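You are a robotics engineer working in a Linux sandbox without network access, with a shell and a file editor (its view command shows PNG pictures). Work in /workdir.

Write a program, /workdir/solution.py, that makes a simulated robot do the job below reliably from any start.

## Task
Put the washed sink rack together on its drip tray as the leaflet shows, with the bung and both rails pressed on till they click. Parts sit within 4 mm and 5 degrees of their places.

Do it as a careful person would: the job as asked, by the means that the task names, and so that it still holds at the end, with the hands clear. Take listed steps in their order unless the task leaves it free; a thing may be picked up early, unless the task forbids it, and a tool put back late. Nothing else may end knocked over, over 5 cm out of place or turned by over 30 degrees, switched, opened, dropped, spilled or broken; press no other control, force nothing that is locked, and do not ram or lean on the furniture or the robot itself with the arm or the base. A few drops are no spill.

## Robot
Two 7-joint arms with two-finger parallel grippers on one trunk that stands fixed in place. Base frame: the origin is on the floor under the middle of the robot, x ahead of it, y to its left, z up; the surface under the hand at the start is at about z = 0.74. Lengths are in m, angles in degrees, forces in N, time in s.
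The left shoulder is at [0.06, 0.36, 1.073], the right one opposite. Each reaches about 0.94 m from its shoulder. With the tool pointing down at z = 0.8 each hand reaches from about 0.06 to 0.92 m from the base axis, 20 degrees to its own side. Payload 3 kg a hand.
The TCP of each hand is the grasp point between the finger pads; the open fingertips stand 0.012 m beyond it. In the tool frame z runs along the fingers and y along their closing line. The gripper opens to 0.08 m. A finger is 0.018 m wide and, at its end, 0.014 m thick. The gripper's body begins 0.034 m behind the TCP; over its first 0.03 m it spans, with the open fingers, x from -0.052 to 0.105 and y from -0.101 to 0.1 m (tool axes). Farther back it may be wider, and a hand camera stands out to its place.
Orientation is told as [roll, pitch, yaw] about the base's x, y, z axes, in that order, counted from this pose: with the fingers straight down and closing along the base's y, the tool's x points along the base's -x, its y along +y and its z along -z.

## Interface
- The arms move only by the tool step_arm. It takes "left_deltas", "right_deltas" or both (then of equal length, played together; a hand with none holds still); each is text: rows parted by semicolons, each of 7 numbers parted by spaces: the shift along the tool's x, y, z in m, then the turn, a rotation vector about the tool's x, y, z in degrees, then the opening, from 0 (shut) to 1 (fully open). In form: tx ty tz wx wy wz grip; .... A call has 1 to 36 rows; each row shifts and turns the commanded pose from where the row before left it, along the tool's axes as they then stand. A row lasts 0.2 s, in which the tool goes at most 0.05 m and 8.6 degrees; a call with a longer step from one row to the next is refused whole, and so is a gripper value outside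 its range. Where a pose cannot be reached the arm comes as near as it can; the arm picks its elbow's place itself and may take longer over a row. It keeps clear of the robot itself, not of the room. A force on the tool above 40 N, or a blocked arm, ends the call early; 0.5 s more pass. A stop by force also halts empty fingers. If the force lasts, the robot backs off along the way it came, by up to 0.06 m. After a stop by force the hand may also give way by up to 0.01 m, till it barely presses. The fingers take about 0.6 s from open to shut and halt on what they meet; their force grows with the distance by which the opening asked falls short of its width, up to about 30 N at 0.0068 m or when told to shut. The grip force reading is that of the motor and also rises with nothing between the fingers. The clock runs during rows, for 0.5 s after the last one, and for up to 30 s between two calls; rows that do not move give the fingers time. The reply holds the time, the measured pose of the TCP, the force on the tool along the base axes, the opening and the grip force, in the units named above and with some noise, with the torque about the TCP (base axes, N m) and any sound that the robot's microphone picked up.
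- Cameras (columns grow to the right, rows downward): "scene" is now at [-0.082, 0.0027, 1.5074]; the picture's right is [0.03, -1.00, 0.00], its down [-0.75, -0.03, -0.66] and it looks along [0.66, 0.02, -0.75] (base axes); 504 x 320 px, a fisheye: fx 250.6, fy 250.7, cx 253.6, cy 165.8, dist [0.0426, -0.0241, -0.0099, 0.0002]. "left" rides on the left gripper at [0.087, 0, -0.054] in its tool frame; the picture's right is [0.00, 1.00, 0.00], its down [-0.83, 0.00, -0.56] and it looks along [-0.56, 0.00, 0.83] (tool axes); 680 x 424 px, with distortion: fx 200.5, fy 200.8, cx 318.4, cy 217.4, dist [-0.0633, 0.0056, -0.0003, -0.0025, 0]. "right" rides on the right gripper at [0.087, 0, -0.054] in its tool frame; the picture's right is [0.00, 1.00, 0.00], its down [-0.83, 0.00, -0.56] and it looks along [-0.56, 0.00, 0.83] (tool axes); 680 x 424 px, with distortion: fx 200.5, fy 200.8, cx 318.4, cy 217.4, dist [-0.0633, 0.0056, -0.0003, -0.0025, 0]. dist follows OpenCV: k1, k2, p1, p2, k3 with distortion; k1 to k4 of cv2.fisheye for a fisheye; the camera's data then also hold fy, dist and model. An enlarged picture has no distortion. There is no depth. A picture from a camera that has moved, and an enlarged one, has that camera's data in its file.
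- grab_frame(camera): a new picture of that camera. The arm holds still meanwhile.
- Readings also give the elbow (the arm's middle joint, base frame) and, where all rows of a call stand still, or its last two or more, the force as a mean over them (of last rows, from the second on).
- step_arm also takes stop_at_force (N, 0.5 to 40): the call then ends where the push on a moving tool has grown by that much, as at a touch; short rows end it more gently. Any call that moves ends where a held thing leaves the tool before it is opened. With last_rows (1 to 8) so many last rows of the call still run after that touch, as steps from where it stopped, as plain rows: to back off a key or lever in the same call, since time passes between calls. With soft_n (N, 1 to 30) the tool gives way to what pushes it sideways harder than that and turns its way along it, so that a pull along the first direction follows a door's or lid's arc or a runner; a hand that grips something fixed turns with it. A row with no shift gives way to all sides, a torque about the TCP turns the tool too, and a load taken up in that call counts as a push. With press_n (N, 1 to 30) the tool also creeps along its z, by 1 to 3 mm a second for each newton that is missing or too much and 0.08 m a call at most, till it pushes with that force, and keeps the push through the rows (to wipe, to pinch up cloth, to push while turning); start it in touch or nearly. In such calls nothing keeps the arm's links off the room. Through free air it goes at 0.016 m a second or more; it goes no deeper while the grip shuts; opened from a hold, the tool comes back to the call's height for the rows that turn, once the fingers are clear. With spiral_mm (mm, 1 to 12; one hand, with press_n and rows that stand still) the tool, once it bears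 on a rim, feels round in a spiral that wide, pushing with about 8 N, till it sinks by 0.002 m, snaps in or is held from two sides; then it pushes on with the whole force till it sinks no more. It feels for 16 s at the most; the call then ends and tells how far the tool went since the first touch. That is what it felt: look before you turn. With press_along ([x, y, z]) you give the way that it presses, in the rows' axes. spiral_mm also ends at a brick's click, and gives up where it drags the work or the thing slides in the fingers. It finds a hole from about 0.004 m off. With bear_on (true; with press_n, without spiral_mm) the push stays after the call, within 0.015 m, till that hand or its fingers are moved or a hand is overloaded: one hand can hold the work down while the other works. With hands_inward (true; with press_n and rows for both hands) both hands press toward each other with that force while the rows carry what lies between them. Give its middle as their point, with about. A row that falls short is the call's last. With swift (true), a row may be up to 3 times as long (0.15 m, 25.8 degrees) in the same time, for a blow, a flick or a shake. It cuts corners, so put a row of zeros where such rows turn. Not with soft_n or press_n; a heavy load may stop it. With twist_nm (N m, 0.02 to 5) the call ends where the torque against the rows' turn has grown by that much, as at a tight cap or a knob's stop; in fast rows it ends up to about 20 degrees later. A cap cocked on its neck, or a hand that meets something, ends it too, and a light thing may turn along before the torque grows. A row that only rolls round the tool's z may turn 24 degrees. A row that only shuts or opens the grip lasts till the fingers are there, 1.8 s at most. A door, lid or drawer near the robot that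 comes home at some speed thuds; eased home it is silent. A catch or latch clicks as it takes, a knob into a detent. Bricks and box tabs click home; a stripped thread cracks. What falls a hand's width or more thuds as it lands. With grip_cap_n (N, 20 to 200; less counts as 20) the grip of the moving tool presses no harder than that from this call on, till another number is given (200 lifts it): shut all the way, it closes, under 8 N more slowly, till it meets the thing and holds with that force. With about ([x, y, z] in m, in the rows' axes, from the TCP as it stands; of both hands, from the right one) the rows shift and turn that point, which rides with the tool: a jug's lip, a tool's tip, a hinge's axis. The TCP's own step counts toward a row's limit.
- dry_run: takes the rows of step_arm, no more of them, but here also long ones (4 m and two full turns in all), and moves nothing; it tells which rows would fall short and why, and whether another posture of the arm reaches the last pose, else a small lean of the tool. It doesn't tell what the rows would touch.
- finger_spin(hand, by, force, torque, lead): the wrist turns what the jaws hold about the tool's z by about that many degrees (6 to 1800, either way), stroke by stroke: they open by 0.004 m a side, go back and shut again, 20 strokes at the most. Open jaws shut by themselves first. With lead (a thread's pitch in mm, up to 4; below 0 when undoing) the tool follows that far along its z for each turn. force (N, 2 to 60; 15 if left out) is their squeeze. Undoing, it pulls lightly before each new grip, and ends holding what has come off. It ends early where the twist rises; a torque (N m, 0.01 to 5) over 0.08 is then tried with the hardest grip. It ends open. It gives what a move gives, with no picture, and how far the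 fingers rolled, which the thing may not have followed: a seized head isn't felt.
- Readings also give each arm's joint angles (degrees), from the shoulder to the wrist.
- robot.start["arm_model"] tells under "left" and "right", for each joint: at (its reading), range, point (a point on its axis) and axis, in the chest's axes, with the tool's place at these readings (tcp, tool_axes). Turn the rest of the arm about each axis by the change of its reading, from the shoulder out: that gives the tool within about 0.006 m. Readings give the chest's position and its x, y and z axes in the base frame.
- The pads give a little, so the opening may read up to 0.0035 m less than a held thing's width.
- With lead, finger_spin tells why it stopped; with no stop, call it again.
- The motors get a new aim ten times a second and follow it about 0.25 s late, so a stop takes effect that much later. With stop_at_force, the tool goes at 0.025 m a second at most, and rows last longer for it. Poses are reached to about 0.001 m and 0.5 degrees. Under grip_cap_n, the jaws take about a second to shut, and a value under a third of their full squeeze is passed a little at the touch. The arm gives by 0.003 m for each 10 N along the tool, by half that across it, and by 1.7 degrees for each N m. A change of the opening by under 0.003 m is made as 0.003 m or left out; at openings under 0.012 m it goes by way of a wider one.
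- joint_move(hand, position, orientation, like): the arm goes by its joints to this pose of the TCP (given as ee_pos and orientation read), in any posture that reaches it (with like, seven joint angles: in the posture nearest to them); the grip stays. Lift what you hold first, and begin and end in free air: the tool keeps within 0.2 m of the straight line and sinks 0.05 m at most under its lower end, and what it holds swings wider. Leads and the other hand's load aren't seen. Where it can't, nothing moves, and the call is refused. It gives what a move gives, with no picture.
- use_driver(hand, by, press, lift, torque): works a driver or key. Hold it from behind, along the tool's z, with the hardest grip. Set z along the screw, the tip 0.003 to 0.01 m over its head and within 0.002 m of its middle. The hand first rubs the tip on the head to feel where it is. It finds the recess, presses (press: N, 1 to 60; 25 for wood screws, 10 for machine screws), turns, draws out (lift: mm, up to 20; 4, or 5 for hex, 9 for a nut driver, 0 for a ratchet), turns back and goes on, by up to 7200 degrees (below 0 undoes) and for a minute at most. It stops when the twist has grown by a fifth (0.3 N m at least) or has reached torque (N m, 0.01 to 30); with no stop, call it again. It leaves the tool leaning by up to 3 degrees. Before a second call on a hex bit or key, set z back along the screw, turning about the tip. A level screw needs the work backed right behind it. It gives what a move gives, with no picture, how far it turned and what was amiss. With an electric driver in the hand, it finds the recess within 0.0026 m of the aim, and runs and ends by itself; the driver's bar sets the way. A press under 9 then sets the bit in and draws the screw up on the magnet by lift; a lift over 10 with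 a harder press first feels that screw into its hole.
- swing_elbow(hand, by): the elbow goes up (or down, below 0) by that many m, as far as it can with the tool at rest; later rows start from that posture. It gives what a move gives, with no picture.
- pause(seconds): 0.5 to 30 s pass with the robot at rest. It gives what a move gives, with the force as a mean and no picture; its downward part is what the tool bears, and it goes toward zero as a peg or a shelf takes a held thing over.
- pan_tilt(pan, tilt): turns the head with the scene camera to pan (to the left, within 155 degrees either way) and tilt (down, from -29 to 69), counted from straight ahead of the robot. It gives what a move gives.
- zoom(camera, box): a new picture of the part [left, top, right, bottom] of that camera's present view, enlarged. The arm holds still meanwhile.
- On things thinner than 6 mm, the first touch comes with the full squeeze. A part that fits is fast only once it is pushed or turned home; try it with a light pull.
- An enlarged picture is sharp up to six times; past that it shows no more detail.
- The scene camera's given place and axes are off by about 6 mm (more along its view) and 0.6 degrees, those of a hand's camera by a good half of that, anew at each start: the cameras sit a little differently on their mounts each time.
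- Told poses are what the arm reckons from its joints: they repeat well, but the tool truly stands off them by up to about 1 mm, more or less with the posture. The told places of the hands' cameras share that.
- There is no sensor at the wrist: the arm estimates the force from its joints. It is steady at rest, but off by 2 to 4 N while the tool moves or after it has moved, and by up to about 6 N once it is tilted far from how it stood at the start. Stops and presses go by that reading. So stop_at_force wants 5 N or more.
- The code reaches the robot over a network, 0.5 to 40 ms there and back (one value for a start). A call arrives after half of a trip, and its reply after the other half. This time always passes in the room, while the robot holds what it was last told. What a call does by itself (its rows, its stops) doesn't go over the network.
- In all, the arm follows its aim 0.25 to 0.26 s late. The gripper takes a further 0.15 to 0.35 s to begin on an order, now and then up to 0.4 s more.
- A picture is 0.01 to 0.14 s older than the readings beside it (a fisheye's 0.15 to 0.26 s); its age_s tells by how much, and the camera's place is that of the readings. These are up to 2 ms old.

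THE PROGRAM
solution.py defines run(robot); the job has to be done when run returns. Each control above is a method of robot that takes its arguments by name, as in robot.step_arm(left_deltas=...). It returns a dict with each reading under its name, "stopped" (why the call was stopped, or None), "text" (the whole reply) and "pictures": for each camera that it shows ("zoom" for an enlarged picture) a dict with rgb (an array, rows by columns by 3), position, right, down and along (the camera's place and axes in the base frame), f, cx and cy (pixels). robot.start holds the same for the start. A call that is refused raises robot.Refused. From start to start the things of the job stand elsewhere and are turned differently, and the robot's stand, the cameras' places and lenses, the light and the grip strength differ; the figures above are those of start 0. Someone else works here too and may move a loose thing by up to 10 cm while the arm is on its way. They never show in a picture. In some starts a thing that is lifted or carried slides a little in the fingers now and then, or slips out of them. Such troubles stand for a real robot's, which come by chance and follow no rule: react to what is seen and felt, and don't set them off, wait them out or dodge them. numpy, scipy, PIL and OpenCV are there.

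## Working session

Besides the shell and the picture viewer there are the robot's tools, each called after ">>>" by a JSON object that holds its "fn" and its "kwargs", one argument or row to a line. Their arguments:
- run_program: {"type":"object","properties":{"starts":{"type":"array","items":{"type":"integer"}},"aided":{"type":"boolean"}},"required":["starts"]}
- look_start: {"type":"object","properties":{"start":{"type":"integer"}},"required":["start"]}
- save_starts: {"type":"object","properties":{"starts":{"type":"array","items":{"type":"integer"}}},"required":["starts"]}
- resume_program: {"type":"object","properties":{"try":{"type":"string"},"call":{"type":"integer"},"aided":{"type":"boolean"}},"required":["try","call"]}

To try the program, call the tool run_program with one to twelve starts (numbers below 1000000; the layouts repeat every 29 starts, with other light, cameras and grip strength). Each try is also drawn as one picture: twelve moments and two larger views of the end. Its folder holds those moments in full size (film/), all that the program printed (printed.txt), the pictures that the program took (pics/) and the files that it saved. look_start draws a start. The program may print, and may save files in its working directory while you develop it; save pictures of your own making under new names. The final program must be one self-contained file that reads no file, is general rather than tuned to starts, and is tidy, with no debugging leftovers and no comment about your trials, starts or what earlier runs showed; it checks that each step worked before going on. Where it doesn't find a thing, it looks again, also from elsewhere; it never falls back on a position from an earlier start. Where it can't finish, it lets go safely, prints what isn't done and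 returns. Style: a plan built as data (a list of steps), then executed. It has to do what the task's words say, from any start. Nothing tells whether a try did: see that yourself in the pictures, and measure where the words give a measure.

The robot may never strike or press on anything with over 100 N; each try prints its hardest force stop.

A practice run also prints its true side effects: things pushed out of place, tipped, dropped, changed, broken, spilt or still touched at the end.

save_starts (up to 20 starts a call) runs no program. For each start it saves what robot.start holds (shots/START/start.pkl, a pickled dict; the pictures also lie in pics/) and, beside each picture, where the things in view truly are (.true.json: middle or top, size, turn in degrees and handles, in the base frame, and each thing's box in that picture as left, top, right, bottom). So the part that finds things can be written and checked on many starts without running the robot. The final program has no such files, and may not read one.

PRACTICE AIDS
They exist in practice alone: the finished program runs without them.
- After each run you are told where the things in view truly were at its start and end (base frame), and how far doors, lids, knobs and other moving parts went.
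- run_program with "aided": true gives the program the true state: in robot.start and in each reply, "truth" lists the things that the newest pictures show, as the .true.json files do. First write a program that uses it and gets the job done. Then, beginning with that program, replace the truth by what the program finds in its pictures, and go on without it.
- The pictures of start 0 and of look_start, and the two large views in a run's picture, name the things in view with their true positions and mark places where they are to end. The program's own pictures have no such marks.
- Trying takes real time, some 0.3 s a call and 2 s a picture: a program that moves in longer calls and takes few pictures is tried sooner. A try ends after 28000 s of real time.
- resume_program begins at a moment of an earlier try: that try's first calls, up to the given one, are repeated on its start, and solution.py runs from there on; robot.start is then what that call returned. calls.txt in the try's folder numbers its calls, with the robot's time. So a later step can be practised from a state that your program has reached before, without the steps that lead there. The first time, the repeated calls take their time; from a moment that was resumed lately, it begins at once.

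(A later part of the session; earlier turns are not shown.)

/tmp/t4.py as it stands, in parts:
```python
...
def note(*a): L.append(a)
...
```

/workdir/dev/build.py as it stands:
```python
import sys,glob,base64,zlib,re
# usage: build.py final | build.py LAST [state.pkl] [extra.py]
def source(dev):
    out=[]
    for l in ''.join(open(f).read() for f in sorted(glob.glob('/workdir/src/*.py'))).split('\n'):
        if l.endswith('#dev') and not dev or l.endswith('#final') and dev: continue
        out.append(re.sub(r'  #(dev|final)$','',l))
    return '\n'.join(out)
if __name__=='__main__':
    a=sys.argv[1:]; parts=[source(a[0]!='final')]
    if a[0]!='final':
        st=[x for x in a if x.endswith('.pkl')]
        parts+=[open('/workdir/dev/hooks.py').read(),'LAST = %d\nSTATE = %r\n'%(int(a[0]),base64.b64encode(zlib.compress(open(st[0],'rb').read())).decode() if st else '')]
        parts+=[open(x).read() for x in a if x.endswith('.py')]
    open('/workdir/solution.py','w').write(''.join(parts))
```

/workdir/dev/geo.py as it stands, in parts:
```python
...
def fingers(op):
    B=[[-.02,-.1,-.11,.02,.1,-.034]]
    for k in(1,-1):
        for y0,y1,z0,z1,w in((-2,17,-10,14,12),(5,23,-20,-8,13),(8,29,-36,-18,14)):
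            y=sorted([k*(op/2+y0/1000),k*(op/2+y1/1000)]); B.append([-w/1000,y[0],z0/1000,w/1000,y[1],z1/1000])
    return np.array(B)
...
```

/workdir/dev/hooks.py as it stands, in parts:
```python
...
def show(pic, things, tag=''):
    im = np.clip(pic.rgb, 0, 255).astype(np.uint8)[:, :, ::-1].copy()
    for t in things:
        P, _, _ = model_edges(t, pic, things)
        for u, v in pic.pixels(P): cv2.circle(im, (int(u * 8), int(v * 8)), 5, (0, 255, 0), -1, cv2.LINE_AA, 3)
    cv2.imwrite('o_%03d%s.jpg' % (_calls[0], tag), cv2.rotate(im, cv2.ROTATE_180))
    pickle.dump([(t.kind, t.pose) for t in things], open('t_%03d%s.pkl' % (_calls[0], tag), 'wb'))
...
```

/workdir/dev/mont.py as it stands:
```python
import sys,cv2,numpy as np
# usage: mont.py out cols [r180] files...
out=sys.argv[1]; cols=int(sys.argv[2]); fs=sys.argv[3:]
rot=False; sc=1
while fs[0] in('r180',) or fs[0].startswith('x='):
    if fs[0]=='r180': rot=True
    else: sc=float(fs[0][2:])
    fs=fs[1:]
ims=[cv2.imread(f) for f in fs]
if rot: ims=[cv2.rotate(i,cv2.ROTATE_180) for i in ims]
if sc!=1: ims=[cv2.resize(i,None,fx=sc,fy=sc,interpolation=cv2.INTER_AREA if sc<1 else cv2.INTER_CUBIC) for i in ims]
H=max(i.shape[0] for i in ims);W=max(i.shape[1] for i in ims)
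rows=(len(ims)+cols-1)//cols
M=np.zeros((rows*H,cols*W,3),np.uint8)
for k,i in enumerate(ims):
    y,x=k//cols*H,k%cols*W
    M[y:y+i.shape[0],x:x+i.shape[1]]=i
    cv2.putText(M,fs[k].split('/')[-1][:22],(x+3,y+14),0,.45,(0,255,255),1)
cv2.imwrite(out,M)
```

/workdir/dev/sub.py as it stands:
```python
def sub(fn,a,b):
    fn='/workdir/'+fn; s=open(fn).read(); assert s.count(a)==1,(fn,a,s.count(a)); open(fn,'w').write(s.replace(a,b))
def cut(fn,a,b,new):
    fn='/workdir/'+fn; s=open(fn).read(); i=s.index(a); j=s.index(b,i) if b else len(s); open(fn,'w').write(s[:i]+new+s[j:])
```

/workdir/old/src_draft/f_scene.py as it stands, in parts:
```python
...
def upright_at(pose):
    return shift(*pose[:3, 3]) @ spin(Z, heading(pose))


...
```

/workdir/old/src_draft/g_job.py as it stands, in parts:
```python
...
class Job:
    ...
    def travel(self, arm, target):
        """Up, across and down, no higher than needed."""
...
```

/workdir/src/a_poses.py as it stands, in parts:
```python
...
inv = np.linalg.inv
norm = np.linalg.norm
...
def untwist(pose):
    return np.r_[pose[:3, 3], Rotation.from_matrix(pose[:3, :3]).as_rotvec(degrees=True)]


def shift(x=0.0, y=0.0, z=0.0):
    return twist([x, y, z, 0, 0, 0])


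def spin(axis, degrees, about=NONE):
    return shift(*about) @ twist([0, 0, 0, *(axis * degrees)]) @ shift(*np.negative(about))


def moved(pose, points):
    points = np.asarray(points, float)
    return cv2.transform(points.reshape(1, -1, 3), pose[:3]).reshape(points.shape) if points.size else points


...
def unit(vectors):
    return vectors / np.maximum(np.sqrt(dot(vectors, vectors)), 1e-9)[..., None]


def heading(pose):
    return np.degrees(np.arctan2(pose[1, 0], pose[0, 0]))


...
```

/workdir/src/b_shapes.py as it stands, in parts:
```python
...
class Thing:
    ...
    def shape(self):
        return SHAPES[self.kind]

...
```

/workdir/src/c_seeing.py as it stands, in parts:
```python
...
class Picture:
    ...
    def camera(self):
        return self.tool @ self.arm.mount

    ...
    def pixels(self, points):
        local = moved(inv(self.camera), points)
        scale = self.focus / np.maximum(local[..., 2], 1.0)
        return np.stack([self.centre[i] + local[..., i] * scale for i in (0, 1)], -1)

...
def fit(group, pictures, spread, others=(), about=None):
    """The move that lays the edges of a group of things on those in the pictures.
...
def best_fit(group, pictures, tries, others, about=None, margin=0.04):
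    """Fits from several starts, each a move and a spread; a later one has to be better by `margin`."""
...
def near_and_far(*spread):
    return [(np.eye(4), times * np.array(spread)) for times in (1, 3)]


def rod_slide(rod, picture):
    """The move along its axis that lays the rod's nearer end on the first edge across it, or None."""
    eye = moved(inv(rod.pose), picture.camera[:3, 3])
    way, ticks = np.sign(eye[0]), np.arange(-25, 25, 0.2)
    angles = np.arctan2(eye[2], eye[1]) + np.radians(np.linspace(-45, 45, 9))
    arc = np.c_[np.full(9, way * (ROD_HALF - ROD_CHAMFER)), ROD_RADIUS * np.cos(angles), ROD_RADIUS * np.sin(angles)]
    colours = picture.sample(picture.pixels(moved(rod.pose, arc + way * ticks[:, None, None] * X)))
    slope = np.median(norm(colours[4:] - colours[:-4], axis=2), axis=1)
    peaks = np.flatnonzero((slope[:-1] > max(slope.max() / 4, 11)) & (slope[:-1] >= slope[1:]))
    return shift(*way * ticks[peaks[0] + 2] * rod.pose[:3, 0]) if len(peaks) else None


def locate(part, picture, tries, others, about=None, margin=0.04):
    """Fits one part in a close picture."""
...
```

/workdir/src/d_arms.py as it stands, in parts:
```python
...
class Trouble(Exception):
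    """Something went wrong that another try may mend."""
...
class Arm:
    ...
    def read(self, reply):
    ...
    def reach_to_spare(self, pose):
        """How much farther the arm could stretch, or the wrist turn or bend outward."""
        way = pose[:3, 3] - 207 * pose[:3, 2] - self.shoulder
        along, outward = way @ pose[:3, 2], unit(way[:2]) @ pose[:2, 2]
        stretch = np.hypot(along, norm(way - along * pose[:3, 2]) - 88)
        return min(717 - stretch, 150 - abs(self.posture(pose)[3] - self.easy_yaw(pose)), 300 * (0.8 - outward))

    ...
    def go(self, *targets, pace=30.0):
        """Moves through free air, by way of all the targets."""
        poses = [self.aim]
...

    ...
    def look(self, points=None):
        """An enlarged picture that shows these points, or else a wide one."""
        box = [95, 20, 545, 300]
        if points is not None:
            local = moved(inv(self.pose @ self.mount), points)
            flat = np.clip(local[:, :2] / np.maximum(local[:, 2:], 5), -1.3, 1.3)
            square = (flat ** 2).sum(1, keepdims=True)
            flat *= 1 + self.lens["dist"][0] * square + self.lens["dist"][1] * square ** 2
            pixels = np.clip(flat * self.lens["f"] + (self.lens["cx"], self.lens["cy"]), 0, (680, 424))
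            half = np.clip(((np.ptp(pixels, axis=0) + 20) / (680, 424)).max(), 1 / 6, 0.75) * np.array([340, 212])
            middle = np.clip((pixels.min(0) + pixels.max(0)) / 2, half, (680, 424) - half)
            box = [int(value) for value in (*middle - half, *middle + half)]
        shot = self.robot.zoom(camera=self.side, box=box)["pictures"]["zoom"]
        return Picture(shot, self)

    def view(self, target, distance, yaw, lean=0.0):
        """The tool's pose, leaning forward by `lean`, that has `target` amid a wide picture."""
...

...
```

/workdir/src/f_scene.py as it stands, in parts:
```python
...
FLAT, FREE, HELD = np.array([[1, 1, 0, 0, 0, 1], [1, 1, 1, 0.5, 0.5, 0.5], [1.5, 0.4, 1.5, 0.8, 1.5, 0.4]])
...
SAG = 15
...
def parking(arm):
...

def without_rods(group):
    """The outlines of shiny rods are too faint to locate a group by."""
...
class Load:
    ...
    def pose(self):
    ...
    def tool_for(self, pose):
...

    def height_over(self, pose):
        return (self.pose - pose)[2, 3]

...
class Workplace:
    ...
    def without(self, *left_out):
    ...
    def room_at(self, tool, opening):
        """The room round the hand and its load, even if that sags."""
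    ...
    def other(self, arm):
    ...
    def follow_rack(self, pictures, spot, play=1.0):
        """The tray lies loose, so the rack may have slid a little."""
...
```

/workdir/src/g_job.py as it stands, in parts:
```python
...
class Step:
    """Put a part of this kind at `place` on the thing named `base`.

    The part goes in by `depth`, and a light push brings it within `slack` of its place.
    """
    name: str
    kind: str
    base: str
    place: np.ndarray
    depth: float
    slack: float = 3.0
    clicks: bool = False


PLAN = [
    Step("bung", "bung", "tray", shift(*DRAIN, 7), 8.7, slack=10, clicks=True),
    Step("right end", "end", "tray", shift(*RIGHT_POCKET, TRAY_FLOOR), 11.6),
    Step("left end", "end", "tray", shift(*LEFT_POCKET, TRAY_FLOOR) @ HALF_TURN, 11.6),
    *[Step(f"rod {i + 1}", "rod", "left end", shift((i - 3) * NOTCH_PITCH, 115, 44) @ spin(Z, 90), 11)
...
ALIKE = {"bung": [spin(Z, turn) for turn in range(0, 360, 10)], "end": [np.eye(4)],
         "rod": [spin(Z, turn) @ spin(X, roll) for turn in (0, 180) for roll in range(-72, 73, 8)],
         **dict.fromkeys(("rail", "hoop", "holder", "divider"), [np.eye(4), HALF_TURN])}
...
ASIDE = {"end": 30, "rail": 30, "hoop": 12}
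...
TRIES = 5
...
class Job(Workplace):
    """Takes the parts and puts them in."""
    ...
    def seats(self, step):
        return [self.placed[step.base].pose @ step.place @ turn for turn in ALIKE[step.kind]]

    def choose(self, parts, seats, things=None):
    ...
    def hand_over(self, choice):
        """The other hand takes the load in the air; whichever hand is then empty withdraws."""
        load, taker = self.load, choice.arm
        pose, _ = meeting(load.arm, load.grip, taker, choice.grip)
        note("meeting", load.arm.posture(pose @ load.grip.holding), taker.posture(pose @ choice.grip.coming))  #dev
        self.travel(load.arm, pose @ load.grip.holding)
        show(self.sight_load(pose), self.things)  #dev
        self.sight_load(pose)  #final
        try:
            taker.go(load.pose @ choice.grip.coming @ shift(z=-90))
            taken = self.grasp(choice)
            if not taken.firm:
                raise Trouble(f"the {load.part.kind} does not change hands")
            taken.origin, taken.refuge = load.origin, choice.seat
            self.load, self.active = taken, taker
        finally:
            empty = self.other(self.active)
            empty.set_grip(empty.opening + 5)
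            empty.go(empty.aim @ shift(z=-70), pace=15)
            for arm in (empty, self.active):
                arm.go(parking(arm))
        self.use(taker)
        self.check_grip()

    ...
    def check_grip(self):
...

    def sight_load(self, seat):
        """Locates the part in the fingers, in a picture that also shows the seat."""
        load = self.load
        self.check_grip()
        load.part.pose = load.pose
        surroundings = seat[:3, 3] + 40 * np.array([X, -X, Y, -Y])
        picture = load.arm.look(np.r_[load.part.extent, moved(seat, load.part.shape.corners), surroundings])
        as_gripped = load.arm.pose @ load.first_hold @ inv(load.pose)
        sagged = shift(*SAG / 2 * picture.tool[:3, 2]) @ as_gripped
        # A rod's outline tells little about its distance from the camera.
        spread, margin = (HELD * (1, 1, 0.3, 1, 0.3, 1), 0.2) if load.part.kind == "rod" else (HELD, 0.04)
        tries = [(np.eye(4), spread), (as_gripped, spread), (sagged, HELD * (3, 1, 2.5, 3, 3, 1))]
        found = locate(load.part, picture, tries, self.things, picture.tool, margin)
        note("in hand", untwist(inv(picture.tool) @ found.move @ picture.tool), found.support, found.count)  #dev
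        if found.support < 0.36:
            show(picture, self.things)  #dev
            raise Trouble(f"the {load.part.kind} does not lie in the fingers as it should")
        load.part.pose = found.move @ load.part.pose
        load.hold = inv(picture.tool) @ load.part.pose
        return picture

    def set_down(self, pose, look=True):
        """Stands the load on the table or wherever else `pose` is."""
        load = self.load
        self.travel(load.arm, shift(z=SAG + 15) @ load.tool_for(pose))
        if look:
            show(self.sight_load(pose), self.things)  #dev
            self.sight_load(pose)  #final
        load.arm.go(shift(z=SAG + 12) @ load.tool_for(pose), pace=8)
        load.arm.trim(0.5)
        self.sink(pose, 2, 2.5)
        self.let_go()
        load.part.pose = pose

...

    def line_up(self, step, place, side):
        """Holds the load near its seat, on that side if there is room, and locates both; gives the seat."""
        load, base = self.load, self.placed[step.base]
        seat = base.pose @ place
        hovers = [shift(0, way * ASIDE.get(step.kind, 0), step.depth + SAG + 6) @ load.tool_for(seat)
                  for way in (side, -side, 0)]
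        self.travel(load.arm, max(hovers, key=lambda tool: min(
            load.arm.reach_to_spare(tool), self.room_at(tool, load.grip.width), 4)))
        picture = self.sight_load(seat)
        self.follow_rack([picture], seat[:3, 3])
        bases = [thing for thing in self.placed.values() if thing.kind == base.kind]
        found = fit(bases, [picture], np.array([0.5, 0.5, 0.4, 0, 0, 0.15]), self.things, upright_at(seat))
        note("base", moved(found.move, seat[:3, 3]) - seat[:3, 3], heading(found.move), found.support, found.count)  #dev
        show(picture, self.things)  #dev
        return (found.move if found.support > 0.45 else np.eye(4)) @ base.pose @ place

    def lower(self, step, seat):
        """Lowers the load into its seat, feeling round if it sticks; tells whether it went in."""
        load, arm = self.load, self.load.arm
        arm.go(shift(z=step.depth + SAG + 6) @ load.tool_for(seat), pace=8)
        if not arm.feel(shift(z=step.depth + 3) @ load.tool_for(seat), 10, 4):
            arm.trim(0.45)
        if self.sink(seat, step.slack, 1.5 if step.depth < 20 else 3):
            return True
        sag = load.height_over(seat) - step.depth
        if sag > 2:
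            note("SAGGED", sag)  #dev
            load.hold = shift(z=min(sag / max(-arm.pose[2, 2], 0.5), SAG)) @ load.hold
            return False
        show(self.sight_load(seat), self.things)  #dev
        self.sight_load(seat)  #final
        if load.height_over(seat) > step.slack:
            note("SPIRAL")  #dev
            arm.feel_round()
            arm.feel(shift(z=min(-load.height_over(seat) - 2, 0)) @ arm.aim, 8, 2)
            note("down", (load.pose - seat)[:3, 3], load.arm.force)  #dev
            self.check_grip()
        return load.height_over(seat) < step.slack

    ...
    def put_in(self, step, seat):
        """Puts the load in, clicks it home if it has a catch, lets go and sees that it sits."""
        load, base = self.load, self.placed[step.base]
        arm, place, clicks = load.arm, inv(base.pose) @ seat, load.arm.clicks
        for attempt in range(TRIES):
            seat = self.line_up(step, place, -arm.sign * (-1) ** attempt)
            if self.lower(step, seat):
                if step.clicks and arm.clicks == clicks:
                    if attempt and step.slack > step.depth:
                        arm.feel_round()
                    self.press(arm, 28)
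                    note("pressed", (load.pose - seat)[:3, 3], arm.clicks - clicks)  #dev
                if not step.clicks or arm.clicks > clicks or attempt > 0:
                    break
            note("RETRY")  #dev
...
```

```bash
cd /workdir && cat > /tmp/e.py <<'E'
exec(open('/workdir/dev/sub.py').read())
sub('src/c_seeing.py','''    peaks = np.flatnonzero((slope[:-1] > max(slope.max() / 4, 11)) & (slope[:-1] >= slope[1:]))
    return shift(*way * ticks[peaks[0] + 2] * rod.pose[:3, 0]) if len(peaks) else None
''','''    peaks = np.flatnonzero((slope[:-1] > 11) & (slope[:-1] >= slope[1:]))
    places, strong = ticks[peaks + 2], slope[peaks] > slope.max() / 4
    if not strong.any():
        return None
    # Faint edges are reflections, unless they lie just before a strong one.
    return shift(*way * places[places > places[strong][0] - 3.1][0] * rod.pose[:3, 0])
''')
sub('src/d_arms.py','''            middle = np.clip((pixels.min(0) + pixels.max(0)) / 2, half, (680, 424) - half)
''','''            # If not all the points fit in, those behind the fingers are left out.
            middle = np.minimum((pixels.min(0) + pixels.max(0)) / 2, (680, pixels[:, 1].min() - 10 + half[1]))
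            middle = np.clip(middle, half, (680, 424) - half)
''')
sub('src/g_job.py','''        arm, place, clicks = load.arm, inv(base.pose) @ seat, load.arm.clicks
        for attempt in range(TRIES):
            seat = self.line_up(step, place, -arm.sign * (-1) ** attempt)
''','''        arm, clicks = load.arm, load.arm.clicks
        place = min(step.places, key=lambda place: norm((base.pose @ place - seat)[:3, :3]))
        for attempt in range(TRIES):
            seat = self.line_up(step, place, attempt)
''')
sub('src/g_job.py','''        return [self.placed[step.base].pose @ step.place @ turn for turn in ALIKE[step.kind]]
''','''        return [self.placed[step.base].pose @ place for place in step.places]
''')
sub('src/g_job.py','''    clicks: bool = False

''','''    clicks: bool = False

    @property
    def places(self):
        return [self.place @ turn for turn in ALIKE[self.kind]]

''')
cut('src/g_job.py','    def sight_load(self, seat):','    def set_down(','''    def look_at_load(self, seat):
        """A picture that shows the part in the fingers and its seat, and the part's fit in it."""
        load = self.load
        self.check_grip()
        load.part.pose = load.pose
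        surroundings = seat[:3, 3] + 40 * np.array([X, -X, Y, -Y])
        picture = load.arm.look(np.r_[load.part.extent, moved(seat, load.part.shape.corners), surroundings])
        # A rod's outline tells little about its distance from the camera.
        spread, margin = (HELD * (1, 1, 0.3, 1, 0.3, 1), 0.2) if load.part.kind == "rod" else (HELD, 0.04)
        tries = [(np.eye(4), spread), (load.sag(0), spread), (load.sag(SAG / 2), HELD * (3, 1, 2.5, 3, 3, 1))]
        found = locate(load.part, picture, tries, self.things, picture.tool, margin)
        note("in hand", untwist(inv(picture.tool) @ found.move @ picture.tool), found.support, found.count)  #dev
        show(picture, self.without(load.part) + [Thing(load.part.kind, found.move @ load.part.pose)], "h")  #dev
        return picture, found

    def fit_from_side(self, base):
        """The load's fit in a picture by the other hand's camera, whose place is trued on `base`."""
        load, watcher = self.load, self.other(self.load.arm)
        watcher.go(watcher.view(load.part.middle, 330, -60 * watcher.sign, 52))
        picture = watcher.look(np.r_[load.part.corners, base.corners])
        watcher.go(parking(watcher))
        rack = best_fit(without_rods(self.placed.values()), [picture], near_and_far(1, 1, 1, 0, 0, 0.2), self.things,
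                        upright_at(base.pose), margin=0.01)
        picture.tool = inv(rack.move) @ picture.tool
        tries = [(load.sag(depth), HELD * (1.3, 0.5, 1.3, 0.5, 1.3, 0.5)) for depth in range(0, SAG + 1, 5)]
        found = best_fit([load.part], [picture], tries, self.things, load.arm.pose, margin=0)
        note("from side", untwist(inv(base.pose) @ rack.move @ base.pose), rack.support, untwist(load.hold @ inv(load.first_hold)), untwist(inv(load.arm.pose) @ found.move @ load.pose @ inv(load.first_hold)), found.support, found.count)  #dev
        show(picture, self.without(load.part) + [Thing(load.part.kind, found.move @ load.part.pose)], "s")  #dev
        return found

    def correct_hold(self, found):
        load = self.load
        if found.support < 0.36:
            raise Trouble(f"the {load.part.kind} does not lie in the fingers as it should")
        load.part.pose = found.move @ load.part.pose
        load.hold = inv(load.arm.pose) @ load.part.pose

    def sight_load(self, seat):
        """Locates the part in the fingers."""
        self.correct_hold(self.look_at_load(seat)[1])

''')
s=open('src/g_job.py').read()
s=re.sub(r' *show\(self\.sight_load\(\w+\), self\.things\)  #dev\n','',s).replace('self.sight_load(pose)  #final','self.sight_load(pose)').replace('self.sight_load(seat)  #final','self.sight_load(seat)')
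open('src/g_job.py','w').write(s)
sub('src/f_scene.py','''    def height_over(self, pose):
''','''    def sag(self, depth):
        """The move to where the part is if it has slid this far down from how it was gripped."""
        return self.arm.pose @ shift(z=depth) @ self.first_hold @ inv(self.pose)

    def height_over(self, pose):
''')
E
grep -n "import" dev/sub.py; sed -i '1i import re' /tmp/e.py; python3 /tmp/e.py; grep -n "picture.tool\|self.tool" src/*.py | grep -v '#dev' | cut -c1-150
```

```text
src/c_seeing.py:18:        self.tool = camera_pose(shot) @ inv(arm.told_mount)
src/c_seeing.py:19:        self.tool[:3, 3] = arm.pose[:3, 3]
src/c_seeing.py:24:        return self.tool @ self.arm.mount
src/c_seeing.py:54:        return behind_boxes(points, self.camera[:3, 3], self.hand, self.tool, 2.5)
src/c_seeing.py:76:            self.maps[colour] = np.where(self.mask(self.hand, self.tool), 0.45, fits).astype(np.float32)
src/c_seeing.py:447:            sightings.append((picture.tool, moved(inv(pose), points), across @ pose[:3, :3],
src/g_job.py:208:        found = locate(load.part, picture, tries, self.things, picture.tool, margin)
src/g_job.py:221:        picture.tool = inv(rack.move) @ picture.tool
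```

```bash
cd /workdir && cat > /tmp/e.py <<'E'
exec(open('/workdir/dev/sub.py').read())
cut('src/g_job.py','    def fit_from_side(self, base):','    def set_down(','''    def look_from_side(self, base):
        """A picture of the load by the other hand's camera, whose place is trued on the rack round `base`."""
        part, watcher = self.load.part, self.other(self.load.arm)
        watcher.go(watcher.view(part.middle, 330, -60 * watcher.sign, 52))
        picture = watcher.look(np.r_[part.corners, base.corners])
        watcher.go(parking(watcher))
        found = best_fit(without_rods(self.placed.values()), [picture], near_and_far(1, 1, 1, 0, 0, 0.2), self.things,
                         upright_at(base.pose), margin=0.01)
        note("side rack", untwist(inv(base.pose) @ found.move @ base.pose), found.support, found.count)  #dev
        picture.tool = inv(found.move) @ picture.tool
        return picture

    def second_opinion(self, picture, found, base):
        """The hand's own camera sees a hoop end on and may miss that it has slid; gives the fit to go by."""
        load, pictures = self.load, [picture, self.look_from_side(base)]
        tries = [(load.sag(depth), HELD * (1.3, 1, 1.3, 2, 1.3, 1)) for depth in range(0, SAG + 1, 5)]
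        second = best_fit([load.part], pictures, tries, self.things, picture.tool, margin=0)
        apart = norm(moved(second.move, load.part.corners) - moved(found.move, load.part.corners), axis=1).max()
        note("second", untwist(inv(picture.tool) @ second.move @ load.part.pose @ inv(load.first_hold)), second.support, second.count, "apart", apart)  #dev
        show(pictures[1], self.without(load.part) + [Thing(load.part.kind, second.move @ load.part.pose)], "s")  #dev
        return second if apart > 1.5 and second.support > 0.45 else found

    def correct_hold(self, picture, found):
        load = self.load
        if found.support < 0.36:
            raise Trouble(f"the {load.part.kind} does not lie in the fingers as it should")
        load.part.pose = found.move @ load.part.pose
        load.hold = inv(picture.tool) @ load.part.pose

    def sight_load(self, seat):
        """Locates the part in the fingers."""
        self.correct_hold(*self.look_at_load(seat))

''')
cut('src/g_job.py','    def line_up(','    def lower(','''    def line_up(self, step, place, side):
        """Holds the load near its seat, on that side if there is room, and locates both; gives the seat."""
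        load, base = self.load, self.placed[step.base]
        seat = base.pose @ place
        hovers = [shift(0, way * ASIDE.get(step.kind, 0), step.depth + SAG + 6) @ load.tool_for(seat)
                  for way in (side, -side, 0)]
        self.travel(load.arm, max(hovers, key=lambda tool: min(
            load.arm.reach_to_spare(tool), self.room_at(tool, load.grip.width), 4)))
        picture, found = self.look_at_load(seat)
        self.follow_rack([picture], seat[:3, 3])
        self.correct_hold(picture, self.second_opinion(picture, found, base) if step.kind == "hoop" else found)
        bases = [thing for thing in self.placed.values() if thing.kind == base.kind]
        found = fit(bases, [picture], np.array([0.5, 0.5, 0.4, 0, 0, 0.15]), self.things, upright_at(seat))
        note("base", moved(found.move, seat[:3, 3]) - seat[:3, 3], heading(found.move), found.support, found.count)  #dev
        show(picture, self.things)  #dev
        return (found.move if found.support > 0.45 else np.eye(4)) @ base.pose @ place

''')
sub('src/g_job.py','seat = self.line_up(step, place, attempt)','seat = self.line_up(step, place, -arm.sign * (-1) ** attempt)')
E
python3 /tmp/e.py; ls runs/040_start58/state_1[23]*; ls runs/040_start66/state_12* runs/040_start60/state_12*; cat dev/x_droptest.py | head -40; python3 dev/build.py 14 runs/040_start58/state_13_call359.pkl
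```

```text
runs/040_start58/state_12_call311.pkl
runs/040_start58/state_13_call359.pkl
runs/040_start60/state_12_call299.pkl
runs/040_start66/state_12_call312.pkl

# ---- drops on purpose, to try the recovery
import random
_armed, _job = [], []
_glide = Arm.glide
def _drop_glide(arm, poses):
    job = _job[0] if _job else None
    if _armed and job.load and job.load.part.kind == _armed[0][0] and norm((poses[-1] - arm.aim)[:2, 3]) > 40:
        k = max(2, int(_armed.pop()[1] * len(poses)))
        arm.follow(poses[:k])
        if job.load.part.kind in TILT:
            part = job.load.pose; up = shift(z=TILT[job.load.part.kind][1]); sgn = 1 if k % 2 else -1
            tilted = up @ part @ spin(X, sgn * TILT[job.load.part.kind][0], job.load.part.shape.middle) @ inv(job.load.hold)
            _glide(arm, arm.line(arm.aim, up @ arm.aim) + arm.line(up @ arm.aim, tilted)); poses, k = [arm.aim], 0
        arm.grip = job.load.grip.width + 6
        arm.follow([arm.aim] * 4); arm.set_grip(0)
        raise Trouble('let fall on purpose')
    _glide(arm, poses)
Arm.glide = _drop_glide
_do = Job.do
def _drop_do(job, step):
    _job[:] = [job]; _armed.clear()
    if step.name in DROPS: _armed.append((step.kind, random.Random(int(job.things[0].pose[0, 3] * 7) + len(job.placed) + SALT).uniform(0.0, 0.9)))
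    try: _do(job, step)
    except Trouble as t:
        raise
Job.do = _drop_do
_free = Job.free_hand
def _free_dump(job):
    _free(job); _dump(job, len([n for n in job.placed if n != 'tray']))
Job.free_hand = _free_dump
TILT = {}
```

>>> {"fn": "resume_program", "kwargs": {
  "try": "040_start58",
  "call": 359
}}

```text
start 58: the program ran to its end; ended at 790 s after 25 calls; force stops 0; side effects: none; picture: runs/041_start58/film.png
truly, at the start (base frame, m): rack end middle [0.783, -0.142, 0.77], turned -88.0 degrees; rack end middle [0.785, -0.186, 0.77], turned 90.0 degrees; rack rod middle [0.691, 0.464, 0.759], turned 166.0 degrees; rack rod middle [0.722, 0.456, 0.759], turned 166.0 degrees; rack rod middle [0.753, 0.448, 0.759], turned 166.0 degrees; rack rod middle [0.784, 0.44, 0.759], turned 166.0 degrees; rack rod middle [0.815, 0.432, 0.759], turned 166.0 degrees; rack rod middle [0.846, 0.424, 0.759], turned 166.0 degrees; rack rod middle [0.877, 0.416, 0.759], turned 166.0 degrees; plate hoop middle [0.936, -0.243, 0.778], turned -83.0 degrees; plate hoop middle [0.941, -0.283, 0.778], turned -83.0 degrees; chopstick holder middle [0.743, -0.258, 0.785], turned -93.0 degrees; cross divider middle [0.717, -0.366, 0.792], turned -99.0 degrees; drain bung middle [0.589, -0.198, 0.752], turned -76.0 degrees; clamp rail middle [0.546, 0.204, 0.747], turned -3.0 degrees; clamp rail middle [0.608, 0.033, 0.747], turned 9.0 degrees
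truly, at the end (base frame, m): rack end middle [0.775, 0.247, 0.774], turned 90.0 degrees; rack end middle [0.775, 0.017, 0.774], turned -90.0 degrees; rack rod middle [0.853, 0.133, 0.788], turned 0.0 degrees; rack rod middle [0.827, 0.132, 0.788], turned 0.0 degrees; rack rod middle [0.801, 0.133, 0.788], turned 0.0 degrees; rack rod middle [0.775, 0.132, 0.788], turned 0.0 degrees; rack rod middle [0.749, 0.131, 0.788], turned 0.0 degrees; rack rod middle [0.723, 0.131, 0.788], turned 0.0 degrees; rack rod middle [0.697, 0.131, 0.788], turned 0.0 degrees; plate hoop middle [0.775, 0.247, 0.828], turned -90.0 degrees; plate hoop middle [0.775, 0.017, 0.828], turned -90.0 degrees; chopstick holder middle [0.743, -0.258, 0.785], turned -93.0 degrees; cross divider middle [0.717, -0.366, 0.792], turned -99.0 degrees; drain bung middle [0.716, -0.04, 0.759], turned -46.0 degrees; clamp rail middle [0.775, 0.247, 0.801], turned 90.0 degrees; clamp rail middle [0.775, 0.017, 0.801], turned 90.0 degrees
384 real 66 placed 14
```

```bash
cd /workdir && grep -v ' sees ' runs/041_start58/notes.txt | cut -c1-170; python3 dev/mont.py /tmp/m.png 2 runs/041_start58/o_*h.jpg runs/041_start58/o_*s.jpg; tail -12 runs/041_start58/track.txt | cut -c1-160
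```

```text
359 == right hoop
359 take hoop right 3.9 [-7.9  0.  61.6] [  6.9   3.9 -31.8   0. ] [ -0.4  -0.2 -32.    0. ]
365 before take [ 0.1 -0.1  0.   0.   0.  -0. ] 0.86 127
368 gripped 5.4 [ 1.3  1.4  0.5 -0.3  0.1  0.4] [-0.1  1.5 -1.1]
370 block 0.96 0.99 0.76
372 in hand [-0.6 -0.2 -0.1  0.5 -0.2 -0.2] 0.82 65
372 rack [ 1.9 -3.4  0.5] 0.48 [775.   96.3] 0.69 386
375 side rack [-0.3 -0.9  0.  -0.   0.  -0.2] 0.67 355
375 second [ 5.7 -0.3  9.5  0.4  0.4 -0.3] 0.62 253 apart 11.99
375 base [-0.3 -0.1  0.2] 0.02 0.81 161
380 down [ 0.9 -0.1 -1.1] [-0.2  0.8  0. ]
384 rack [ 0.5 -0.2  0.1] -0.02 [775.6  96.1] 0.85 309
384 after [-0.   0.1  0.  -0.   0.  -0.1] 0.88 71
384 !! real 66 placed 14
369 right [ 0.  0. 20.] [-1.   1.3 -1. ] [ 0.4  0.1 -0.2] 5.0 [ 1.   0.7 -2.5] {} False
371 right [-168.1  316.3   63.8] [-0.9  0.9  0.8] [ 0.3 -0.   0.1] 5.0 [ 1.3 -0.4 -0.7] {} False
373 left [ 183.2 -254.5   -7.6] [-0.8  0.  -0.8] [ 0.1 -0.  -0. ] 10.4 [-0.1 -2.4  0.6] {} False
375 left [-183.2  254.5    7.6] [-0.7 -0.5 -1.1] [ 0.  -0.2  0.1] 10.4 [ 3.2 -2.8  0.7] {} False
376 right [  1.3 -15.4  11.8] [-0.7  0.9  0.9] [ 0.4 -0.   0.2] 5.0 [ 0.7  1.2 -3.5] {} False
377 right [  0.   0. -18.] [-1.1  1.5  1.1] [ 0.4 -0.   0.2] 5.0 [ 0.1  1.7 -1.2] {'stop_at_force': 10} False
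378 right [ 1.1 -1.5 -1.1] [ 0.2 -0.5 -0.3] [-0.1 -0.  -0.3] 5.0 [ 0.4  2.5 -2. ] {} False
379 right [-0.2  0.5  0.3] [0.2 0.3 0.5] [-0.1 -0.   0.2] 5.0 [ 0.7  2.1 -3.1] {} False
380 right [  0.   0. -19.] [0.8 0.1 0.9] [-0.2 -0.   0.1] 5.0 [-0.2  0.8  0. ] {'stop_at_force': 8} False
381 right [0.  0.  0.9] [0.7 0.1 0.1] [-0.2 -0.   0.1] 5.0 [-0.1  0.9 -0.5] {} False
382 right [0. 0. 0.] [0.7 0.1 0. ] [-0.2 -0.   0.1] 10.1 [-0.3  1.1 -1. ] {} False
383 right [-13.3  -0.2  21.1] [ 0.7 -0.   0.2] [-0.1 -0.   0.2] 10.1 [ 2.5  0.5 -3.7] {} False
```

View /tmp/m.png

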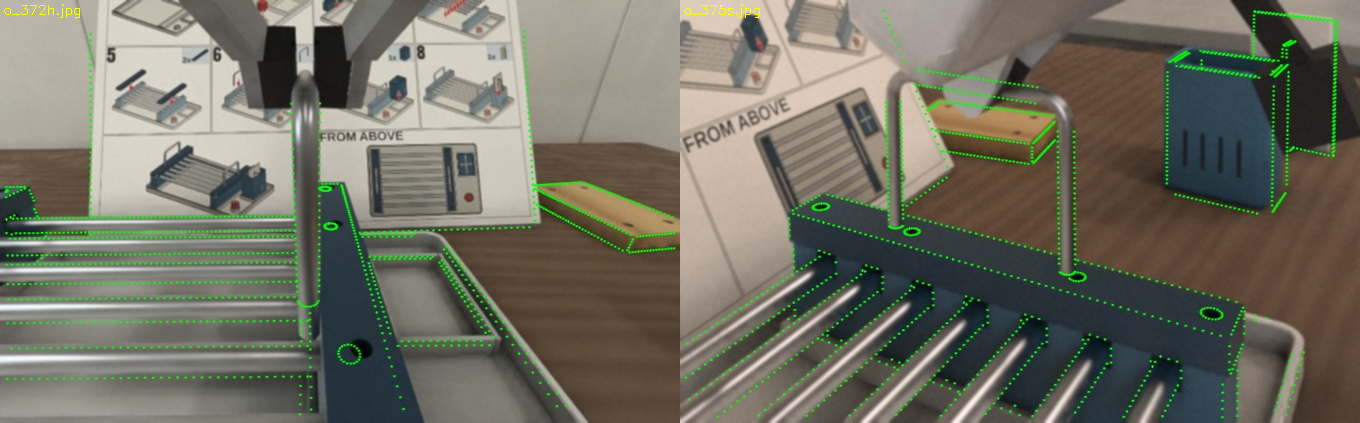

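```bash
cd /workdir && cat > /tmp/e.py <<'E'
exec(open('/workdir/dev/sub.py').read())
sub('src/f_scene.py','''    def sag(self, depth):
        """The move to where the part is if it has slid this far down from how it was gripped."""
        return self.arm.pose @ shift(z=depth) @ self.first_hold @ inv(self.pose)
''','''    def slide(self, depth):
        """The shift, in the tool's frame, of a part that slides this far down between the pads."""
        return shift(*depth * unit(-self.arm.pose[2, :3] * (1, 0, 1)))

    def sag(self, depth):
        """The move to where the part is if it has slid this far since it was gripped."""
        return self.arm.pose @ self.slide(depth) @ self.first_hold @ inv(self.pose)
''')
sub('src/g_job.py','''            load.hold = shift(z=min(sag / max(-arm.pose[2, 2], 0.5), SAG)) @ load.hold
''','''            load.hold = load.slide(min(sag / norm(arm.pose[2, [0, 2]]), SAG)) @ load.hold
''')
E
python3 /tmp/e.py; cat > dev/x_slidetest.py <<'E'

# ---- grips that are off on purpose, as after a slide
import random
_grasp = Job.grasp
_rnd = random.Random(); _count = [0]
def _slid_grasp(choice):
    part, real = choice.part, choice.part.pose
    if part.kind not in SLIDE or choice.then or part.tipped: return _grasp(choice)
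    _count[0] += 1
    if _count[0] > 1 and _rnd.random() > 0.8: return _grasp(choice)
    tool = real @ choice.grip.coming
    top = {'rod': 0, 'hoop': 65}.get(part.kind, part.shape.high[2] - 3 - 10 * (part.kind == 'end'))
    over = top - choice.grip.coming[2, 3] + 10.5
    s = _rnd.uniform(0.3, 1) * min(over, 13); a = _rnd.gauss(0, 1.3) * (part.kind != 'bung')
    part.pose = shift(z=s) @ tool @ spin(Y, a) @ inv(tool) @ real
    note('SLID ON PURPOSE', s, -a)
    try: load = _grasp(choice)
    finally: part.pose = real
    load.origin = load.refuge = real
    return load
Job.grasp = staticmethod(_slid_grasp)
SLIDE = ('bung', 'end', 'rod', 'rail', 'hoop', 'holder', 'divider')
E
python3 dev/build.py 16 dev/x_slidetest.py
```

```text
(no output)
```

>>> {"fn": "run_program", "kwargs": {
  "starts": [58,61,64,73],
  "aided": true
}}

```text
start 58: the program ran to its end; ended at 1011 s after 480 calls; force stops 0; side effects: none; picture: runs/042_start58/film.png
truly, at the start (base frame, m): rack end middle [0.783, -0.142, 0.77], turned -88.0 degrees; rack end middle [0.785, -0.186, 0.77], turned 90.0 degrees; rack rod middle [0.691, 0.464, 0.759], turned 166.0 degrees; rack rod middle [0.722, 0.456, 0.759], turned 166.0 degrees; rack rod middle [0.753, 0.448, 0.759], turned 166.0 degrees; rack rod middle [0.784, 0.44, 0.759], turned 166.0 degrees; rack rod middle [0.815, 0.432, 0.759], turned 166.0 degrees; rack rod middle [0.846, 0.424, 0.759], turned 166.0 degrees; rack rod middle [0.877, 0.416, 0.759], turned 166.0 degrees; plate hoop middle [0.936, -0.243, 0.778], turned -83.0 degrees; plate hoop middle [0.941, -0.283, 0.778], turned -83.0 degrees; chopstick holder middle [0.743, -0.258, 0.785], turned -93.0 degrees; cross divider middle [0.717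, -0.366, 0.792], turned -99.0 degrees; drain bung middle [0.589, -0.198, 0.752], turned -76.0 degrees; clamp rail middle [0.546, 0.204, 0.747], turned -3.0 degrees; clamp rail middle [0.608, 0.033, 0.747], turned 9.0 degrees
truly, at the end (base frame, m): rack end middle [0.778, 0.245, 0.774], turned 92.0 degrees; rack end middle [0.787, 0.014, 0.774], turned -88.0 degrees; rack rod middle [0.86, 0.133, 0.788], turned 2.0 degrees; rack rod middle [0.835, 0.132, 0.788], turned 2.0 degrees; rack rod middle [0.809, 0.131, 0.788], turned 2.0 degrees; rack rod middle [0.783, 0.13, 0.788], turned 2.0 degrees; rack rod middle [0.757, 0.129, 0.788], turned 2.0 degrees; rack rod middle [0.731, 0.128, 0.788], turned 2.0 degrees; rack rod middle [0.705, 0.127, 0.788], turned 2.0 degrees; plate hoop middle [0.778, 0.245, 0.828], turned -88.0 degrees; plate hoop middle [0.787, 0.014, 0.828], turned -88.0 degrees; chopstick holder middle [0.833, -0.04, 0.789], turned -88.0 degrees; cross divider middle [0.834, -0.04, 0.8], turned -87.0 degrees; drain bung middle [0.729, -0.044, 0.759], turned -45.0 degrees; clamp rail middle [0.778, 0.245, 0.801], turned 92.0 degrees; clamp rail middle [0.787, 0.014, 0.801], turned 92.0 degrees
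480 real 1130 placed 16

start 61: the program ran to its end; ended at 986 s after 497 calls; force stops 0; side effects: none; picture: runs/042_start61/film.png
truly, at the start (base frame, m): rack end middle [0.763, -0.118, 0.77], turned -80.0 degrees; rack end middle [0.773, -0.19, 0.77], turned 93.0 degrees; rack rod middle [0.687, 0.432, 0.759], turned 174.0 degrees; rack rod middle [0.718, 0.429, 0.759], turned 174.0 degrees; rack rod middle [0.75, 0.426, 0.759], turned 174.0 degrees; rack rod middle [0.782, 0.422, 0.759], turned 174.0 degrees; rack rod middle [0.814, 0.419, 0.759], turned 174.0 degrees; rack rod middle [0.846, 0.416, 0.759], turned 174.0 degrees; rack rod middle [0.877, 0.412, 0.759], turned 174.0 degrees; plate hoop middle [0.93, -0.276, 0.778], turned -90.0 degrees; plate hoop middle [0.93, -0.316, 0.778], turned -90.0 degrees; chopstick holder middle [0.821, -0.263, 0.785], turned -96.0 degrees; cross divider middle [0.645, -0.33, 0.792], turned -94.0 degrees; drain bung middle [0.548, -0.169, 0.752], turned -116.0 degrees; clamp rail middle [0.586, 0.213, 0.747], turned 2.0 degrees; clamp rail middle [0.607, -0.002, 0.747], turned -15.0 degrees
truly, at the end (base frame, m): rack end middle [0.786, 0.018, 0.774], turned -90.0 degrees; rack end middle [0.784, 0.249, 0.774], turned 90.0 degrees; rack rod middle [0.863, 0.133, 0.788], turned 1.0 degrees; rack rod middle [0.838, 0.134, 0.788], turned 0.0 degrees; rack rod middle [0.812, 0.133, 0.788], turned 0.0 degrees; rack rod middle [0.786, 0.134, 0.788], turned 1.0 degrees; rack rod middle [0.76, 0.133, 0.788], turned 0.0 degrees; rack rod middle [0.733, 0.132, 0.788], turned 0.0 degrees; rack rod middle [0.708, 0.133, 0.788], turned 0.0 degrees; plate hoop middle [0.786, 0.018, 0.828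], turned -90.0 degrees; plate hoop middle [0.784, 0.248, 0.828], turned -90.0 degrees; chopstick holder middle [0.831, -0.039, 0.789], turned -90.0 degrees; cross divider middle [0.831, -0.039, 0.8], turned 91.0 degrees; drain bung middle [0.726, -0.039, 0.759], turned -96.0 degrees; clamp rail middle [0.786, 0.018, 0.801], turned 90.0 degrees; clamp rail middle [0.784, 0.249, 0.801], turned 90.0 degrees
220 rod 6: the left arm was stopped: stopped in row 6 (left hand): the held thing left the tool; the commanded pose is now the measured one
307 right rail: the left arm was stopped: stopped in row 5 (left hand): the held thing left the tool; the commanded pose is now the measured one
497 real 1050 placed 16

start 64: the program ran to its end; ended at 1014 s after 479 calls; force stops 0; side effects: none; picture: runs/042_start64/film.png
truly, at the start (base frame, m): rack end middle [0.746, -0.122, 0.77], turned -95.0 degrees; rack end middle [0.814, -0.193, 0.77], turned 93.0 degrees; rack rod middle [0.714, 0.443, 0.759], turned 175.0 degrees; rack rod middle [0.746, 0.441, 0.759], turned 175.0 degrees; rack rod middle [0.778, 0.438, 0.759], turned 175.0 degrees; rack rod middle [0.81, 0.435, 0.759], turned 175.0 degrees; rack rod middle [0.842, 0.432, 0.759], turned 175.0 degrees; rack rod middle [0.874, 0.429, 0.759], turned 175.0 degrees; rack rod middle [0.905, 0.426, 0.759], turned 175.0 degrees; plate hoop middle [0.859, -0.292, 0.778], turned -114.0 degrees; plate hoop middle [0.843, -0.329, 0.778], turned -114.0 degrees; chopstick holder middle [0.696, -0.262, 0.785], turned -100.0 degrees; cross divider middle [0.624, -0.352, 0.792], turned -109.0 degrees; drain bung middle [0.605, -0.185, 0.752], turned -95.0 degrees; clamp rail middle [0.586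, 0.258, 0.747], turned -13.0 degrees; clamp rail middle [0.579, 0.037, 0.747], turned 1.0 degrees
truly, at the end (base frame, m): rack end middle [0.767, 0.008, 0.774], turned -89.0 degrees; rack end middle [0.763, 0.239, 0.774], turned 91.0 degrees; rack rod middle [0.843, 0.126, 0.788], turned 1.0 degrees; rack rod middle [0.817, 0.125, 0.788], turned 1.0 degrees; rack rod middle [0.791, 0.125, 0.788], turned 1.0 degrees; rack rod middle [0.765, 0.124, 0.788], turned 1.0 degrees; rack rod middle [0.739, 0.123, 0.788], turned 1.0 degrees; rack rod middle [0.713, 0.123, 0.788], turned 1.0 degrees; rack rod middle [0.687, 0.122, 0.788], turned 1.0 degrees; plate hoop middle [0.768, 0.009, 0.828], turned -89.0 degrees; plate hoop middle [0.763, 0.239, 0.828], turned 91.0 degrees; chopstick holder middle [0.814, -0.048, 0.789], turned -88.0 degrees; cross divider middle [0.814, -0.047, 0.8], turned 92.0 degrees; drain bung middle [0.709, -0.05, 0.76], turned -94.0 degrees; clamp rail middle [0.767, 0.008, 0.801], turned 91.0 degrees; clamp rail middle [0.763, 0.239, 0.801], turned 91.0 degrees
479 real 1152 placed 16

start 73: the program ran to its end; ended at 831 s after 424 calls; force stops 1, the hardest at 40 N; side effects: none; picture: runs/042_start73/film.png
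truly, at the start (base frame, m): rack end middle [0.78, -0.136, 0.77], turned -89.0 degrees; rack end middle [0.827, -0.183, 0.77], turned 90.0 degrees; rack rod middle [0.702, 0.488, 0.759], turned 160.0 degrees; rack rod middle [0.732, 0.477, 0.759], turned 160.0 degrees; rack rod middle [0.762, 0.466, 0.759], turned 160.0 degrees; rack rod middle [0.792, 0.456, 0.759], turned 160.0 degrees; rack rod middle [0.822, 0.445, 0.759], turned 160.0 degrees; rack rod middle [0.853, 0.434, 0.759], turned 160.0 degrees; rack rod middle [0.883, 0.423, 0.759], turned 160.0 degrees; plate hoop middle [0.881, -0.295, 0.778], turned -83.0 degrees; plate hoop middle [0.886, -0.335, 0.778], turned -83.0 degrees; chopstick holder middle [0.661, -0.238, 0.785], turned -82.0 degrees; cross divider middle [0.705, -0.323, 0.792], turned -93.0 degrees; drain bung middle [0.569, -0.186, 0.752], turned -83.0 degrees; clamp rail middle [0.571, 0.222, 0.747], turned 10.0 degrees; clamp rail middle [0.597, -0.018, 0.747], turned 22.0 degrees
truly, at the end (base frame, m): rack end middle [0.779, 0.018, 0.774], turned -90.0 degrees; rack end middle [0.78, 0.248, 0.774], turned 90.0 degrees; rack rod middle [0.857, 0.132, 0.788], turned 0.0 degrees; rack rod middle [0.832, 0.133, 0.788], turned 0.0 degrees; rack rod middle [0.805, 0.132, 0.788], turned 0.0 degrees; rack rod middle [0.78, 0.132, 0.788], turned 0.0 degrees; rack rod middle [0.754, 0.132, 0.788], turned 0.0 degrees; rack rod middle [0.728, 0.133, 0.788], turned 0.0 degrees; rack rod middle [0.701, 0.132, 0.788], turned 0.0 degrees; plate hoop middle [0.779, 0.248, 0.828], turned -90.0 degrees; plate hoop middle [0.779, 0.018, 0.828], turned -89.0 degrees; chopstick holder middle [0.825, -0.039, 0.789], turned -90.0 degrees; cross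 divider middle [0.825, -0.038, 0.8], turned 90.0 degrees; drain bung middle [0.719, -0.039, 0.76], turned -103.0 degrees; clamp rail middle [0.78, 0.248, 0.801], turned 90.0 degrees; clamp rail middle [0.779, 0.018, 0.801], turned -90.0 degrees
424 real 865 placed 16
```

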